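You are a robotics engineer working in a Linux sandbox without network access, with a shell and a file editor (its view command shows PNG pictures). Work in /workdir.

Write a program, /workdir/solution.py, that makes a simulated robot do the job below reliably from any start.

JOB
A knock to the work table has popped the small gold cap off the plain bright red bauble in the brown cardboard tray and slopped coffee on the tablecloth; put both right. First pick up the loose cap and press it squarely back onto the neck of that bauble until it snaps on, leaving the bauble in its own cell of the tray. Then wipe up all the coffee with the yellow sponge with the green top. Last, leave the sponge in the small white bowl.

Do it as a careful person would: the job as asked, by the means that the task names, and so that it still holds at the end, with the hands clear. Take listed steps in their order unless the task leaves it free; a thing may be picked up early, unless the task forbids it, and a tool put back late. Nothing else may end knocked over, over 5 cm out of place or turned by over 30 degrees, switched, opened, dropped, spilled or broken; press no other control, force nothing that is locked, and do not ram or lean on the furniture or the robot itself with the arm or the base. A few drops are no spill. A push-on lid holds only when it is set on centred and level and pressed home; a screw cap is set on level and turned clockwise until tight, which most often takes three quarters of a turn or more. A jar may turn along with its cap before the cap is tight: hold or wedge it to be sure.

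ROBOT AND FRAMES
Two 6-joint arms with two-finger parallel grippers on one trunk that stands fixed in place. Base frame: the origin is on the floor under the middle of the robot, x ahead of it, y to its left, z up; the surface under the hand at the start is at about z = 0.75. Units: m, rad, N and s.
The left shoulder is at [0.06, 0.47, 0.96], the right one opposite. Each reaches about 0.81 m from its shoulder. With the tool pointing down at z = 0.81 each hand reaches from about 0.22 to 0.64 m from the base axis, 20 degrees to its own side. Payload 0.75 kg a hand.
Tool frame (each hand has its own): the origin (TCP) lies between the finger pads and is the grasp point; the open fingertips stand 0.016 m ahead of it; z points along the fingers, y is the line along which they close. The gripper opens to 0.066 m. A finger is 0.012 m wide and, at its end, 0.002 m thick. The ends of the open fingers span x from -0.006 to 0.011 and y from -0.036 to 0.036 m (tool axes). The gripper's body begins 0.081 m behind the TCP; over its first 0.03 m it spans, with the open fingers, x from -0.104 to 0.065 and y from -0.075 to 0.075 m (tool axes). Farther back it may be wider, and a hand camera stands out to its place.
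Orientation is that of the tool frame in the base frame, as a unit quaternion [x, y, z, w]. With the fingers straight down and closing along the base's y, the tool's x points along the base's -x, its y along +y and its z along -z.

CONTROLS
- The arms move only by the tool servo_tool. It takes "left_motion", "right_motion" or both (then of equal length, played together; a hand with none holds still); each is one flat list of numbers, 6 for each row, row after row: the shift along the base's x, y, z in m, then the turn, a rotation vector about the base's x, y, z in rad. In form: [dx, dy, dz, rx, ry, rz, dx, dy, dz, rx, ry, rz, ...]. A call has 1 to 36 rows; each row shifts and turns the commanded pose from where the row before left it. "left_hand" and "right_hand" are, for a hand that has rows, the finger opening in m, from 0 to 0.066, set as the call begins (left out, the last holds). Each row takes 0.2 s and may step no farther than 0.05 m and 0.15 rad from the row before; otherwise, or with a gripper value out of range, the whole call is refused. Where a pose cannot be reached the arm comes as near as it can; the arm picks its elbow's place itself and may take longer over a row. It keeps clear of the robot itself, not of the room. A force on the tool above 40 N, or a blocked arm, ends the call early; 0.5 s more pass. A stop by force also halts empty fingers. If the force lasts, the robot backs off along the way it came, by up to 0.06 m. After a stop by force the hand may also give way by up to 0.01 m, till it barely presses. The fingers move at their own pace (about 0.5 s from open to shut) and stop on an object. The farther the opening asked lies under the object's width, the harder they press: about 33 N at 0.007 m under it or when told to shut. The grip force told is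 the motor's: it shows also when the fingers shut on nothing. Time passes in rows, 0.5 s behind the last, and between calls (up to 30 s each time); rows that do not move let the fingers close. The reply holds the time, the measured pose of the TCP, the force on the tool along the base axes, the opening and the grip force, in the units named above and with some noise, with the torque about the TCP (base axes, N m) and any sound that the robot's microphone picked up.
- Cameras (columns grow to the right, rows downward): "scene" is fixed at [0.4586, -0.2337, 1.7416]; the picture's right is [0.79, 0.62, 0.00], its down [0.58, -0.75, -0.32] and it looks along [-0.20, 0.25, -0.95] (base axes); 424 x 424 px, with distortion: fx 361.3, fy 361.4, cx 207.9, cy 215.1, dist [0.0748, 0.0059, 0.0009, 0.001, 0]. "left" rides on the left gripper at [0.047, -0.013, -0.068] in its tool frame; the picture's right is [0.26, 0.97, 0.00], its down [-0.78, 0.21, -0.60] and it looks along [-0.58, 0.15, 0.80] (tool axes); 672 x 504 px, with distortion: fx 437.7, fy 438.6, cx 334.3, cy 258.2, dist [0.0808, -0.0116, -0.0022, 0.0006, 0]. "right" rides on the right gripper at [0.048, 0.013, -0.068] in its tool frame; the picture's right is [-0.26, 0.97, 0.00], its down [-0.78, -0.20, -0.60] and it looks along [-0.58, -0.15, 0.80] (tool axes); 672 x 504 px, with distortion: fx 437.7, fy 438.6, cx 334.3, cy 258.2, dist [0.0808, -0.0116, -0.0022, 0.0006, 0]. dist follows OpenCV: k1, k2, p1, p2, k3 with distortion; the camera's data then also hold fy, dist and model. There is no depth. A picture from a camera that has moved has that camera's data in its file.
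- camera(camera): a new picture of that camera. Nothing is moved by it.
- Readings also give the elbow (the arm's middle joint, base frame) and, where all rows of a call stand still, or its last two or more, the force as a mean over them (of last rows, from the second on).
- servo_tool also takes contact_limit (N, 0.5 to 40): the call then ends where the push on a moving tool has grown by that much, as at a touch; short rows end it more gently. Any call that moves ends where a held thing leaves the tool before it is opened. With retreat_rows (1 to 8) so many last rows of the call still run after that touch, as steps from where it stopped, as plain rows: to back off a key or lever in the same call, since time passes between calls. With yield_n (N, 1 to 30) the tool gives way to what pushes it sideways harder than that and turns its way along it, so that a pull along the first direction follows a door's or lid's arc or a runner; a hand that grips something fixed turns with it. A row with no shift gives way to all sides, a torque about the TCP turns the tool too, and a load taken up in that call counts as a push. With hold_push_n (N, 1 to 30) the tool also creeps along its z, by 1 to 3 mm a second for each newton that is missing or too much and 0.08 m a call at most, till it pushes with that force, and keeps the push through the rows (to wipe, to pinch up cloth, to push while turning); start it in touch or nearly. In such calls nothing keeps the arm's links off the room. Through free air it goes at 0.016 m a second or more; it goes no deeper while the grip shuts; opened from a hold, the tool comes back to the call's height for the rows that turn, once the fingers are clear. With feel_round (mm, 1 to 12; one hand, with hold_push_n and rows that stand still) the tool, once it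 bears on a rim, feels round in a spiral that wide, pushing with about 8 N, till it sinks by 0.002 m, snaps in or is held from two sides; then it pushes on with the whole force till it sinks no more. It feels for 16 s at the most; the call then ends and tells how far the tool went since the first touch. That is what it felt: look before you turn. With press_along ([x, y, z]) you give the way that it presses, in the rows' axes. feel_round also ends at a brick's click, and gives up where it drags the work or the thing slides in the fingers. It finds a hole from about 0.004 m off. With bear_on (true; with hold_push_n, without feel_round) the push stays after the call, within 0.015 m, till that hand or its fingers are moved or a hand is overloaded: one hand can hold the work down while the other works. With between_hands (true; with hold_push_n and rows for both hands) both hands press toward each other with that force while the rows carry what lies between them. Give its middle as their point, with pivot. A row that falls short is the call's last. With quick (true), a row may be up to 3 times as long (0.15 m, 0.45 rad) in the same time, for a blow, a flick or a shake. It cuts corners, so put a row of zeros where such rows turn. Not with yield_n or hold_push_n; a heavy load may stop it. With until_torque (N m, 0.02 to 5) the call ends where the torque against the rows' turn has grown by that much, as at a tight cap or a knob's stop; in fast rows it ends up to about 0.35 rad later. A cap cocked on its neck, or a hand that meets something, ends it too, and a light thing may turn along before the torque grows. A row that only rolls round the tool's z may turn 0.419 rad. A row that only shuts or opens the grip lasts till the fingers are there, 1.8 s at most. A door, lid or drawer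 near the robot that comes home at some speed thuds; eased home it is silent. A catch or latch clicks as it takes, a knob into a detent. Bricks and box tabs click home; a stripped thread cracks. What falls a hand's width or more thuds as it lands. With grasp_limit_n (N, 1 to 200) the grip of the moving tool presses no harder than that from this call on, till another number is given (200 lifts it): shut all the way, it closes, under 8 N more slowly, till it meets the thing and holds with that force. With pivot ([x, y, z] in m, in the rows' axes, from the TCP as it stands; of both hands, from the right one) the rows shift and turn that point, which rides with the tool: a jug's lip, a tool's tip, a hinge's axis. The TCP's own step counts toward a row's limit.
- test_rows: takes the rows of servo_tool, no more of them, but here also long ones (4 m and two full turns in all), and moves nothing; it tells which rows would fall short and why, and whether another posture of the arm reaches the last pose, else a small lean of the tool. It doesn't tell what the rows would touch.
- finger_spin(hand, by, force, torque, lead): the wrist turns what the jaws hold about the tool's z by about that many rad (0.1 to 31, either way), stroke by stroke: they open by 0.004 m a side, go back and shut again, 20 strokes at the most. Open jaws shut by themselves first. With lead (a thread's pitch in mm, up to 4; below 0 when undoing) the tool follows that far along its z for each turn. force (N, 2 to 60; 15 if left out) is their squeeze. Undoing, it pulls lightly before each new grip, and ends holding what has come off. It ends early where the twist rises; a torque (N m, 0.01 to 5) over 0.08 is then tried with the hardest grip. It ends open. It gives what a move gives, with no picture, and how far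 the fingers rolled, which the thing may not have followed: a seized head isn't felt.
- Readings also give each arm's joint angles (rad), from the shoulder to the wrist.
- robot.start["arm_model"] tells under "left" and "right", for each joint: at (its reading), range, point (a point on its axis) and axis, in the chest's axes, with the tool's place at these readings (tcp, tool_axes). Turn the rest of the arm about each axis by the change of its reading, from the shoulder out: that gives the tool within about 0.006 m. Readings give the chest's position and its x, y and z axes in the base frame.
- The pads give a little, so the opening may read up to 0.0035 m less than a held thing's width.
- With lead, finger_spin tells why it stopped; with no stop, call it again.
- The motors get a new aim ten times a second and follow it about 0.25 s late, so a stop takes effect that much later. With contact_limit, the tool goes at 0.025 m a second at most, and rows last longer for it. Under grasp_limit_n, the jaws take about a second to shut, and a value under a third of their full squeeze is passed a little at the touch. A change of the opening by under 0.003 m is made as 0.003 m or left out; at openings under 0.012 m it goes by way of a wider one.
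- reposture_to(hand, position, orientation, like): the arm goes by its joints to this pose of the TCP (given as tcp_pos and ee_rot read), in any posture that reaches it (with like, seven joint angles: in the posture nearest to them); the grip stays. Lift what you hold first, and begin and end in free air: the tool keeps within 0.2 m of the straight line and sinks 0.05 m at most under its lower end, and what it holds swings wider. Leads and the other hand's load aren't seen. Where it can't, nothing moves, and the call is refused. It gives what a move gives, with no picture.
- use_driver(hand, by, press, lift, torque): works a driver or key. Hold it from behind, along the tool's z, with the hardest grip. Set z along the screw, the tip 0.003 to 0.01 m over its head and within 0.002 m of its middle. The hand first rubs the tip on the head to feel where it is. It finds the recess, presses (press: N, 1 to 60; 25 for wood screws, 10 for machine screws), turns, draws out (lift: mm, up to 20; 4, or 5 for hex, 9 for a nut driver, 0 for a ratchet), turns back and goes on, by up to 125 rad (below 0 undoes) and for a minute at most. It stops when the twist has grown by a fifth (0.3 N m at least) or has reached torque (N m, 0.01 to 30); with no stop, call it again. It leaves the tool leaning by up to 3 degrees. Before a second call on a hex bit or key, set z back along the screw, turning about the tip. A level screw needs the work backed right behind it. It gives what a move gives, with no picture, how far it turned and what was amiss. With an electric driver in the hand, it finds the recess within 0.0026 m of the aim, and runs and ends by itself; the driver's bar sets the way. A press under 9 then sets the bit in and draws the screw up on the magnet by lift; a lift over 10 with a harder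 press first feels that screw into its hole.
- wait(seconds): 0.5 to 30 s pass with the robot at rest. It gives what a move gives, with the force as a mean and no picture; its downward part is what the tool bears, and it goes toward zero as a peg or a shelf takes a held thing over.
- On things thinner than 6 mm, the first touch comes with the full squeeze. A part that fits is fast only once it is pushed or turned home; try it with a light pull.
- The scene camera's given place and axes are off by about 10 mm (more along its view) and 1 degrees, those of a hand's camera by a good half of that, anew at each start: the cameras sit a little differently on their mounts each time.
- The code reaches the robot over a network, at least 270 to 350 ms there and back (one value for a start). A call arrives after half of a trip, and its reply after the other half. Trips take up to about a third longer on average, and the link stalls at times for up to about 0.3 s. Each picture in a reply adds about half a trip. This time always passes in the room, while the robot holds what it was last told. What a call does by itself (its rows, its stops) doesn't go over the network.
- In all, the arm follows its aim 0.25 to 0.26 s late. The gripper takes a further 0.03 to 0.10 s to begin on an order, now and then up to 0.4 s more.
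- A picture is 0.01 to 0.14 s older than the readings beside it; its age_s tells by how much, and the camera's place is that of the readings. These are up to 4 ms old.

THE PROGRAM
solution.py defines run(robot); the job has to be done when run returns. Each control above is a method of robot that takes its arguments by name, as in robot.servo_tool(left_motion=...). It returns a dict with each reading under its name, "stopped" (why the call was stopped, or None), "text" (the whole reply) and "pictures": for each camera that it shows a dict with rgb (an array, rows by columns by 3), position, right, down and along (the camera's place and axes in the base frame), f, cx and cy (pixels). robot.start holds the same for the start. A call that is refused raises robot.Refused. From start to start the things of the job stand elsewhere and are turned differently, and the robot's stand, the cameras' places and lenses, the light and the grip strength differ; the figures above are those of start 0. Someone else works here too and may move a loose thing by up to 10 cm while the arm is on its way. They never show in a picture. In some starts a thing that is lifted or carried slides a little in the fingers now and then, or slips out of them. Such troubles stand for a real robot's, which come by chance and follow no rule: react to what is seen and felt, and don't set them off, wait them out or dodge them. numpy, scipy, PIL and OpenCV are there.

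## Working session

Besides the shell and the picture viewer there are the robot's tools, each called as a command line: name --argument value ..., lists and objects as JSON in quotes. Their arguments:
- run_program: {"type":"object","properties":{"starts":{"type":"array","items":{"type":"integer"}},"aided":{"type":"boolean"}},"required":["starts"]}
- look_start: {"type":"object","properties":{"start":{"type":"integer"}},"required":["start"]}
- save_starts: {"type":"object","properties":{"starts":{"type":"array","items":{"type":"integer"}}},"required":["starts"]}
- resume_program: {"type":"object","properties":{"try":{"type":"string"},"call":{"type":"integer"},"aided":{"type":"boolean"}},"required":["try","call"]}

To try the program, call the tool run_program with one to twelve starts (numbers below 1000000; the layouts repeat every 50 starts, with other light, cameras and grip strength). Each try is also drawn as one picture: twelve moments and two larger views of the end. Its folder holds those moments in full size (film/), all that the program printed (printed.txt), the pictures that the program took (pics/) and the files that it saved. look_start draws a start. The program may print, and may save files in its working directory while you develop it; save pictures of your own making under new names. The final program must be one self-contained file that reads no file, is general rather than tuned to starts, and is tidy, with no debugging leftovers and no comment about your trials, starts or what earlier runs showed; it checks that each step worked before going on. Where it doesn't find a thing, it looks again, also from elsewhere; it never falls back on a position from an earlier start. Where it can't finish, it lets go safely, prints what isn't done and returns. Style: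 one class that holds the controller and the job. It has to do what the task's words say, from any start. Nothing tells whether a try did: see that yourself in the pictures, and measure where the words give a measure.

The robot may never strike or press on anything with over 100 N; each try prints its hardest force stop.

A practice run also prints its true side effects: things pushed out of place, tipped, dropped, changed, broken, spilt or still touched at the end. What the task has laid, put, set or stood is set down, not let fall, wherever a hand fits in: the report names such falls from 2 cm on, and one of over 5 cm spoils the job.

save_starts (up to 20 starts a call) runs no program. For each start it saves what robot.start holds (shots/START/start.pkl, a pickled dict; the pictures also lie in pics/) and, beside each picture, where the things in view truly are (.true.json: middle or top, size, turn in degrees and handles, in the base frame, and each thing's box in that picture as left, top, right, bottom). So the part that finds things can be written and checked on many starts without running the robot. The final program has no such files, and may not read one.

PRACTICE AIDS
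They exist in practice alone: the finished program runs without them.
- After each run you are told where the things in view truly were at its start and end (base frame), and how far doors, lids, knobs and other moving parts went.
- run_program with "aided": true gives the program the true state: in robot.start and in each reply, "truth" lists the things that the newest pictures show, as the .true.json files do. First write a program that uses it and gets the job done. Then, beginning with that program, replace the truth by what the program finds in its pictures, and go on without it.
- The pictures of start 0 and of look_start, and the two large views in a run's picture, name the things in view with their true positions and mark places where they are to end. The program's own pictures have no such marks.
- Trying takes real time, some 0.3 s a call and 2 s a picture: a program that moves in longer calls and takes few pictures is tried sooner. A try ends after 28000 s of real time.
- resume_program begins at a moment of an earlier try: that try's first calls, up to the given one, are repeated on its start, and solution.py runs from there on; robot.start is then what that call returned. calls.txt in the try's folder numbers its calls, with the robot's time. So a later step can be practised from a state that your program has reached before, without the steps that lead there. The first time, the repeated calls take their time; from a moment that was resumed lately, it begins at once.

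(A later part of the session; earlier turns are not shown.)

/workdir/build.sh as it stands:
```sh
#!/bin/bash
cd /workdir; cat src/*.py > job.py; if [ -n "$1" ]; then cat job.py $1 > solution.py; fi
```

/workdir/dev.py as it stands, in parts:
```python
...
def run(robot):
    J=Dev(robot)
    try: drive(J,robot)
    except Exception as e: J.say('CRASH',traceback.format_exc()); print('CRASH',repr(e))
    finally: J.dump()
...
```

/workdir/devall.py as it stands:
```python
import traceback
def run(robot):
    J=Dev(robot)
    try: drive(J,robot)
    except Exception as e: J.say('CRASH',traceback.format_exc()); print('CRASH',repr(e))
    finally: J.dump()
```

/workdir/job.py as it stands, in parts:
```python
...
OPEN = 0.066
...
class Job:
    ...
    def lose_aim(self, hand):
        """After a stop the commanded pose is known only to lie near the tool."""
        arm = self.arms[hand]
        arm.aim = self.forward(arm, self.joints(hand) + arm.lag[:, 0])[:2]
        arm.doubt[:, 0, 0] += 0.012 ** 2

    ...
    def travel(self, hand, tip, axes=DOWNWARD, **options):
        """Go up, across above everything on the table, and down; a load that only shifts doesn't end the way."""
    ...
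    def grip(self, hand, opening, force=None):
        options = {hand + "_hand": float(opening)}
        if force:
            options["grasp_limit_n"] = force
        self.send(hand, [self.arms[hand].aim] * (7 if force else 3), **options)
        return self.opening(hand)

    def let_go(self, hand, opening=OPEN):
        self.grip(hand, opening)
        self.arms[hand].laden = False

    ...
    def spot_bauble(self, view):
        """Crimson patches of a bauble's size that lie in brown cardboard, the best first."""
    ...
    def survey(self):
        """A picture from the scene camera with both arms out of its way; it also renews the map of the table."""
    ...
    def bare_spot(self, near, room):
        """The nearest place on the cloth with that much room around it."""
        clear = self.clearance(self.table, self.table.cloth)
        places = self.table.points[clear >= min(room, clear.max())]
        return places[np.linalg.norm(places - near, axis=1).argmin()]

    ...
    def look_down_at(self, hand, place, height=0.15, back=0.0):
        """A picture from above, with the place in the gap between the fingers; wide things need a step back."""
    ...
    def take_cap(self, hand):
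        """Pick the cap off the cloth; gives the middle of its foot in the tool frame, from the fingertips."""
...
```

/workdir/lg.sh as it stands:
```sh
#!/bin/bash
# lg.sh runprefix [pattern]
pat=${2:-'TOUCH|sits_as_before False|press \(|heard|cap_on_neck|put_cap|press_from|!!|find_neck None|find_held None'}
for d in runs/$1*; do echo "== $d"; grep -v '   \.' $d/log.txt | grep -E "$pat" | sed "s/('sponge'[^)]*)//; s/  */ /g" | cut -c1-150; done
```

```bash
cd /workdir && ./lg.sh 056 'TOUCH|sits_as_before False|heard|cap_on_neck|> set_down|press_from|find_neck|right_bare|set_upright'; sed -n '/t134 > locate/,/t338 > wipe/p' runs/055_start248/log.txt | cut -c1-130 | sed -n 8,62p
```

```text
== runs/056_start309
t263 find_neck {axis=[157.8 65.6 985.3] share=0.5972}
t273 TOUCH False off [ 1.3 -0.6 0.1] aim [ 4.7 2.3 34.5] held [-0.9 -0. 0.6] F [-8.6 2.1 10.2]
t277 find_neck {axis=[277.1 38.3 960.1] share=0.6111}
t277 sits_as_before False
t277 > set_down (left [265.8 332.6 783.4])
t292 > right_bare_neck ()
t296 find_neck {axis=[275.6 43.1 960.3] share=0.7222}
t296 > set_upright ([275.6 43.1 960.3] 0.0325)
t312 find_neck {axis=[ 76.2 -3.3 997.1] share=0.625}
t312 > set_upright ([ 76.2 -3.3 997.1] 0.0325)
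t328 find_neck {axis=[ 46. 5.3 998.9] share=0.8611}
t365 find_neck {axis=[ 53.4 16. 998.4] share=0.5833}
t378 TOUCH False off [-0.1 1. -2.4] aim [ 1.1 0.6 34.9] held [-0.6 -0. 1.5] F [ 1.8 -1.8 9.1]
t383 find_neck {axis=[ 62. 30.3 997.6] share=0.6528}
t407 TOUCH True off [-0.7 1.2 -2.7] aim [ 0.7 1.1 34.9] held [-0.6 -0. 1.5] F [-3.1 0.9 7.8]
t409 !! heard: snap
t416 cap_on_neck [ 16. 58. 998.2]
t140 spot_sponge ({centre=[ 318.9 -222.5  782. ] way=[ 496.1 -868.2    0. ] length=0.09403 width=0.06501 score=-0.002084})
t140 locate (view {centre=[ 318.9 -222.5  782. ] way=[ 496.1 -868.2    0. ] length=0.09403 width=0.06501 score=-0.002084})
t140 find_sponge {centre=[ 319.2 -222.2  780.2] way=[ 495.2 -868.6   14.8] up=[-13.7   9.2 999.9]}
t146    . r [ 316.7 -223.6  818.6] F [ 1.1  0.9 -2.2] w 66.0 g 0 q [ 46  16 115  -3  52 -73]  
t148    . r [ 319.2 -221.2  821.4] F [ 1.8  2.8 -2.8] w 66.0 g 0 q [ 46  16 115  -3  50 -72]  
t148   look 21 right []
t148 find_sponge {centre=[ 319.8 -219.4  780. ] way=[ 500.2 -865.8   12.6] up=[ -4.7  11.9 999.9]}
t151    . r [ 318.9 -220.4  792.1] F [-3.8 -4.  -3.2] w 66.0 g 0 q [ 46  20 116  -3  46 -72]  
t153    . r [ 319.5 -218.5  791.3] F [ 3.3  3.1 -2.1] w 66.0 g 0 q [ 46  20 116  -3  46 -72]  
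t153   look 22 right []
t153 find_sponge {centre=[ 319.7 -219.5  780. ] way=[ 502.3 -864.7    7. ] up=[  -1.     7.6 1000. ]}
t156    . r [ 318.1 -219.9  783.5] F [-3.9 -3.8 -3.1] w 66.0 g 0 q [ 46  21 116  -3  44 -73]  
t158    . r [ 318.3 -219.8  783.6] F [ 0.3  0.8 -0.6] w 66.0 g 0 q [ 46  21 116  -3  45 -73]  
t160    . r [ 319.7 -220.   783.7] F [ 2.6  1.2 -0.9] w 66.0 g 0 q [ 46  21 116  -3  45 -72]  
t163    . r [ 318.3 -220.8  772.2] F [-4.4 -3.4 -2. ] w 66.0 g 0 q [ 46  22 117  -3  42 -72]  
t163   look 23 right []
t163 dents [0.  1.9]
t163 > leave_sponge (right 0.78)
t165    . r [ 318.1 -220.9  772.3] F [ 1.1  0.6 -0.4] w 66.0 g 0 q [ 46  22 117  -3  42 -72]  
t168    . r [ 319.  -220.7  804.1] F [4.4 3.9 0.3] w 66.0 g 0 q [ 46  18 116  -3  48 -72]  
t168   look 24 right []
t168   look 25 right []
t168 find_sponge {centre=[ 319.4 -219.5  780.1] way=[ 497.1 -867.6    9.8] up=[ -1.6  10.4 999.9]}
t171    . r [ 319.  -219.8  791.7] F [-4.3 -3.9 -2.8] w 66.0 g 0 q [ 46  20 116  -3  46 -72]  
t171   look 26 right []
t171 find_sponge {centre=[ 319.4 -219.6  780.4] way=[ 497.4 -867.5    9. ] up=[  -3.1    8.5 1000. ]}
t174    . r [ 318.7 -219.5  784.2] F [ 4.7  3.4 -0.3] w 66.0 g 0 q [ 46  21 116  -3  44 -72]  
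t177    . r [ 317.3 -220.2  772.2] F [ 0.6  0.9 -1. ] w 66.0 g 0 q [ 46  22 117  -3  43 -72]  
t177   look 27 right []
t177 dents [-0.   2.1]
t177 > leave_sponge (right 0.7804)
t179    . r [ 317.4 -220.   772.4] F [ 0.8  0.8 -0.9] w 66.0 g 0 q [ 46  22 117  -3  43 -72]  
t182    . r [ 317.3 -219.1  806.1] F [-1.7 -0.6 -2.4] w 66.0 g 0 q [ 46  18 116  -3  48 -73]  
t182   look 28 right []
t182   look 29 right []
t182 find_sponge {centre=[ 319.6 -219.7  780.2] way=[ 495.3 -868.7    9.5] up=[  -3.5    8.9 1000. ]}
t185    . r [ 318.4 -220.6  793.6] F [-4.  -4.8 -2.9] w 66.0 g 0 q [ 46  19 116  -3  46 -72]  
t185   look 30 right []
t185 find_sponge {centre=[ 319.5 -219.6  780.2] way=[ 496.7 -867.9    8.4] up=[  -1.1    9.1 1000. ]}
t188    . r [ 319.3 -219.3  784. ] F [ 0.7 -0.6 -1.7] w 66.0 g 0 q [ 46  21 116  -3  44 -71]  
t190    . r [ 318.3 -219.9  784.2] F [ 3.9  2.4 -1. ] w 66.0 g 0 q [ 46  21 116  -3  45 -72]  
t193    . r [ 317.5 -219.2  771.9] F [-0.9  1.1 -0.5] w 66.0 g 0 q [ 46  23 116  -3  43 -72]  
t193   look 31 right []
t193 dents [0.1 2.2]
t193 > leave_sponge (right 0.7802)
t195    . r [ 317.7 -219.   772.1] F [-0.1  1.4  0. ] w 66.0 g 0 q [ 46  23 116  -2  43 -72]  
t198    . r [ 318.4 -217.7  804.9] F [2.8 2.6 0.2] w 66.0 g 0 q [ 46  18 115  -2  48 -73]  
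t198   look 32 right []
t198   look 33 right []
t198 find_sponge {centre=[ 319.1 -219.8  780.2] way=[ 484.6 -874.7    8.2] up=[  -1.9    8.4 1000. ]}
t202    . r [ 319.2 -219.2  792.1] F [ 3.   3.1 -0.1] w 66.0 g 0 q [ 46  20 116  -3  46 -71]  
t204    . r [ 317.6 -220.1  791.2] F [ 0.8  1.4 -3. ] w 66.0 g 0 q [ 46  20 116  -3  45 -71]  
t204   look 34 right []
t204 find_sponge {centre=[ 319.  -220.   780.3] way=[ 484.8 -874.6    7.9] up=[  -1.6    8.2 1000. ]}
t207    . r [ 316.  -221.   783.7] F [ 2.4  3.2 -2.8] w 66.0 g 0 q [ 46  21 117  -3  44 -71]  
```

```bash
cd /workdir; grep -n "take_cap\|^t4[0-9]" runs/053_start302/log.txt | cut -c1-110 | head; sed -n 14,26p runs/053_start302/calls.txt; cat > devx.py <<'E'
def drive(J,robot):
    h='left'
    J.lose_aim('left'); J.lose_aim('right')
    J.ball=J.spot_bauble(J.survey())[0].centre
    for k,z in enumerate((0.88,0.80,0.90,0.83,0.88)):
        held=J.take_cap(h)
        if held is None: print('no pick'); continue
        p=J.bare_spot(np.array([0.31,0.05+0.03*k,0.75]),0.05)
        J.travel(h,np.r_[p[:2],z]); J.let_go(h,0.03); robot.wait(seconds=2)
        J.grip(h,OPEN); J.look_down_at(h,p)
        T=[(t['centre'],t.get('tilt')) for t in J.last_truth if 'cap' in t['name'] and t['centre'][2]<.8]
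        print('drop from',z,np.round(p,3),T)
        if not T or (T[0][1] or 0)>20: break
    J.run()
E
cat devbase.py devall.py devx.py > dev.py && ./build.sh dev.py
```

```text
6:t10 > take_cap (left)
29:t40    . l [343.  -18.3 751.1] F [  7.7 -12.   -0.6] w 39.9 g 0 q [59 61 47  1 76 59]  
30:t42    . l [342.9 -17.9 751.2] F [-2.4  4.5 -0.5] w 39.9 g 0 q [59 61 46  2 76 59]  
31:t44    . l [344.2 -18.2 752.3] F [  8.3 -14.4   0.2] w 39.9 g 0 q [59 61 46  1 77 59]  
32:t46    . l [343.8 -18.7 752.2] F [  9.4 -13.1  -0.9] w 39.9 g 0 q [59 61 46  1 76 59]  
33:t49    . l [343.5 -19.1 751.9] F [  8.7 -12.5   0.3] w 14.6 g 32 q [59 61 46  1 76 59]  
34:t49 take_cap [-0.4  0.   0.9]
35:t49 > set_cap_on ([-0.4  0.   0.9])
36:t49 > locate (left spot_bauble red bauble [428.8 216.3 784. ])
14 35.2 s servo_tool
15 35.6 s camera
16 37.9 s servo_tool
17 40.1 s servo_tool
18 42.2 s servo_tool
19 44.3 s servo_tool
20 46.4 s servo_tool
21 48.8 s servo_tool
22 54.1 s servo_tool
23 54.5 s camera
24 57.3 s servo_tool
25 57.6 s camera
26 60.2 s servo_tool
```

resume_program --try "053_start302" --call 3 --aided true

```text
start 302: the program ran to its end; ended at 523 s after 248 calls; force stops 0; side effects: none; picture: runs/057_start302/film.png
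truly, at the start (base frame, m): plain bauble middle [0.424, 0.228, 0.786], turned -90.0 degrees; sponge middle [0.343, -0.307, 0.766]; weighing bowl middle [0.51, -0.3, 0.774], turned -90.0 degrees; bauble cap middle [0.424, 0.084, 0.823], turned -90.0 degrees; bauble cap middle [0.424, 0.012, 0.823], turned -90.0 degrees; bauble cap middle [0.424, 0.156, 0.823], turned -90.0 degrees; plain bauble middle [0.424, 0.084, 0.786], turned -90.0 degrees; bauble cap middle [0.496, 0.084, 0.823], turned -90.0 degrees; plain bauble middle [0.424, 0.012, 0.786], turned -90.0 degrees; plain bauble middle [0.424, 0.156, 0.786], turned -90.0 degrees; bauble cap middle [0.496, 0.156, 0.823], turned -90.0 degrees; bauble cap middle [0.34, -0.03, 0.759], turned -90.0 degrees; plain bauble middle [0.496, 0.084, 0.786], turned -90.0 degrees; bauble tray middle [0.46, 0.12, 0.764], turned -90.0 degrees; plain bauble middle [0.496, 0.156, 0.786], turned -90.0 degrees; bauble cap middle [0.496, 0.228, 0.823], turned -90.0 degrees
truly, at the end (base frame, m): plain bauble middle [0.424, 0.228, 0.786], turned -90.0 degrees; sponge middle [0.522, -0.293, 0.8]; weighing bowl middle [0.51, -0.3, 0.774], turned -90.0 degrees; bauble cap middle [0.424, 0.229, 0.823], turned -81.0 degrees; bauble cap middle [0.496, 0.228, 0.823], turned -90.0 degrees; rubber stamp middle [0.59, -0.44, 0.789], turned -90.0 degrees; bauble cap middle [0.424, 0.156, 0.823], turned -90.0 degrees
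truly, parts that move: kitchen scale tare button slides from 0 (shut) to 2 (open) mm: -0 at the start, -0 to -0 on the way, -0 at the end; heat press switch slides from 0 (shut) to 14 (open) mm: 0 at the start, 0 to 0 on the way, 0 at the end; turntable switch slides from 0 (shut) to 14 (open) mm: 0 at the start, 0 to 0 on the way, 0 at the end; turntable plate turns from 0 (shut) to 360 (open) degrees: 0 at the start, 0 to 0 on the way, 0 at the end; cash box lid turns from 0 (shut) to 105 (open) degrees: -0 at the start, -0 to -0 on the way, -0 at the end
drop from 0.88 [0.3 0.1 0.8] [([0.323, 0.04, 0.759], 0)]
drop from 0.8 [0.3 0.1 0.8] [([0.327, 0.071, 0.759], 0)]
drop from 0.9 [0.3 0.1 0.8] [([0.321, 0.102, 0.759], 0)]
drop from 0.83 [0.3 0.1 0.8] [([0.324, 0.137, 0.759], 0)]
drop from 0.88 [0.3 0.2 0.8] [([0.328, 0.173, 0.759], 0)]
Done: cap on, coffee wiped up, sponge in the bowl.
```

```bash
cd /workdir; ./build.sh main.py && cp solution.py final_v1.py && python - <<'E'
import ast,re
s=open('/workdir/solution.py').read(); t=ast.parse(s)
print([type(n).__name__+':'+n.name for n in t.body if hasattr(n,'name')], len(s.split('\n')),'lines; longest',max(map(len,s.split('\n'))))
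names=[n.name for c in t.body if isinstance(c,ast.ClassDef) for n in c.body if isinstance(n,ast.FunctionDef)]
names+=[x.id for n in t.body if isinstance(n,ast.Assign) for x in n.targets]
print('unused',[n for n in names if len(re.findall(r'\b'+n+r'\b',s))<2 and n!='__init__'])
print([l.strip() for l in s.split('\n') if re.search(r'print\(|open\(|truth|pickle|sleep|#',l)])
E
python -m pyflakes solution.py 2>&1 | head; tail -8 solution.py
```

```text
['ClassDef:Job', 'FunctionDef:run'] 1556 lines; longest 119
unused []
["# The fingers in the tool frame; y counts outward from a pad's face.", 'print("Not done: " + "; ".join(undone) if undone else "Done: cap on, coffee wiped up, sponge in the bowl.")', '# ------------------------------------------------------------ geometry', '# ------------------------------------------------------------- the arms', '# --------------------------------------------------------- calibration', '# -------------------------------------------------- finders, from above', '# ------------------------------------------------------ close-up finders', '# ------------------------------------------------------------ searching', '# -------------------------------------------------------------- the cap', '# ----------------------------------------------- the coffee and the sponge', '# ------------------------------------------------------------- the bowl']
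python3.13: No module named pyflakes

    @staticmethod
    def lies_level(sponge):
        return sponge is not None and sponge.up[2] > np.cos(0.25)


def run(robot):
    Job(robot).run()
```

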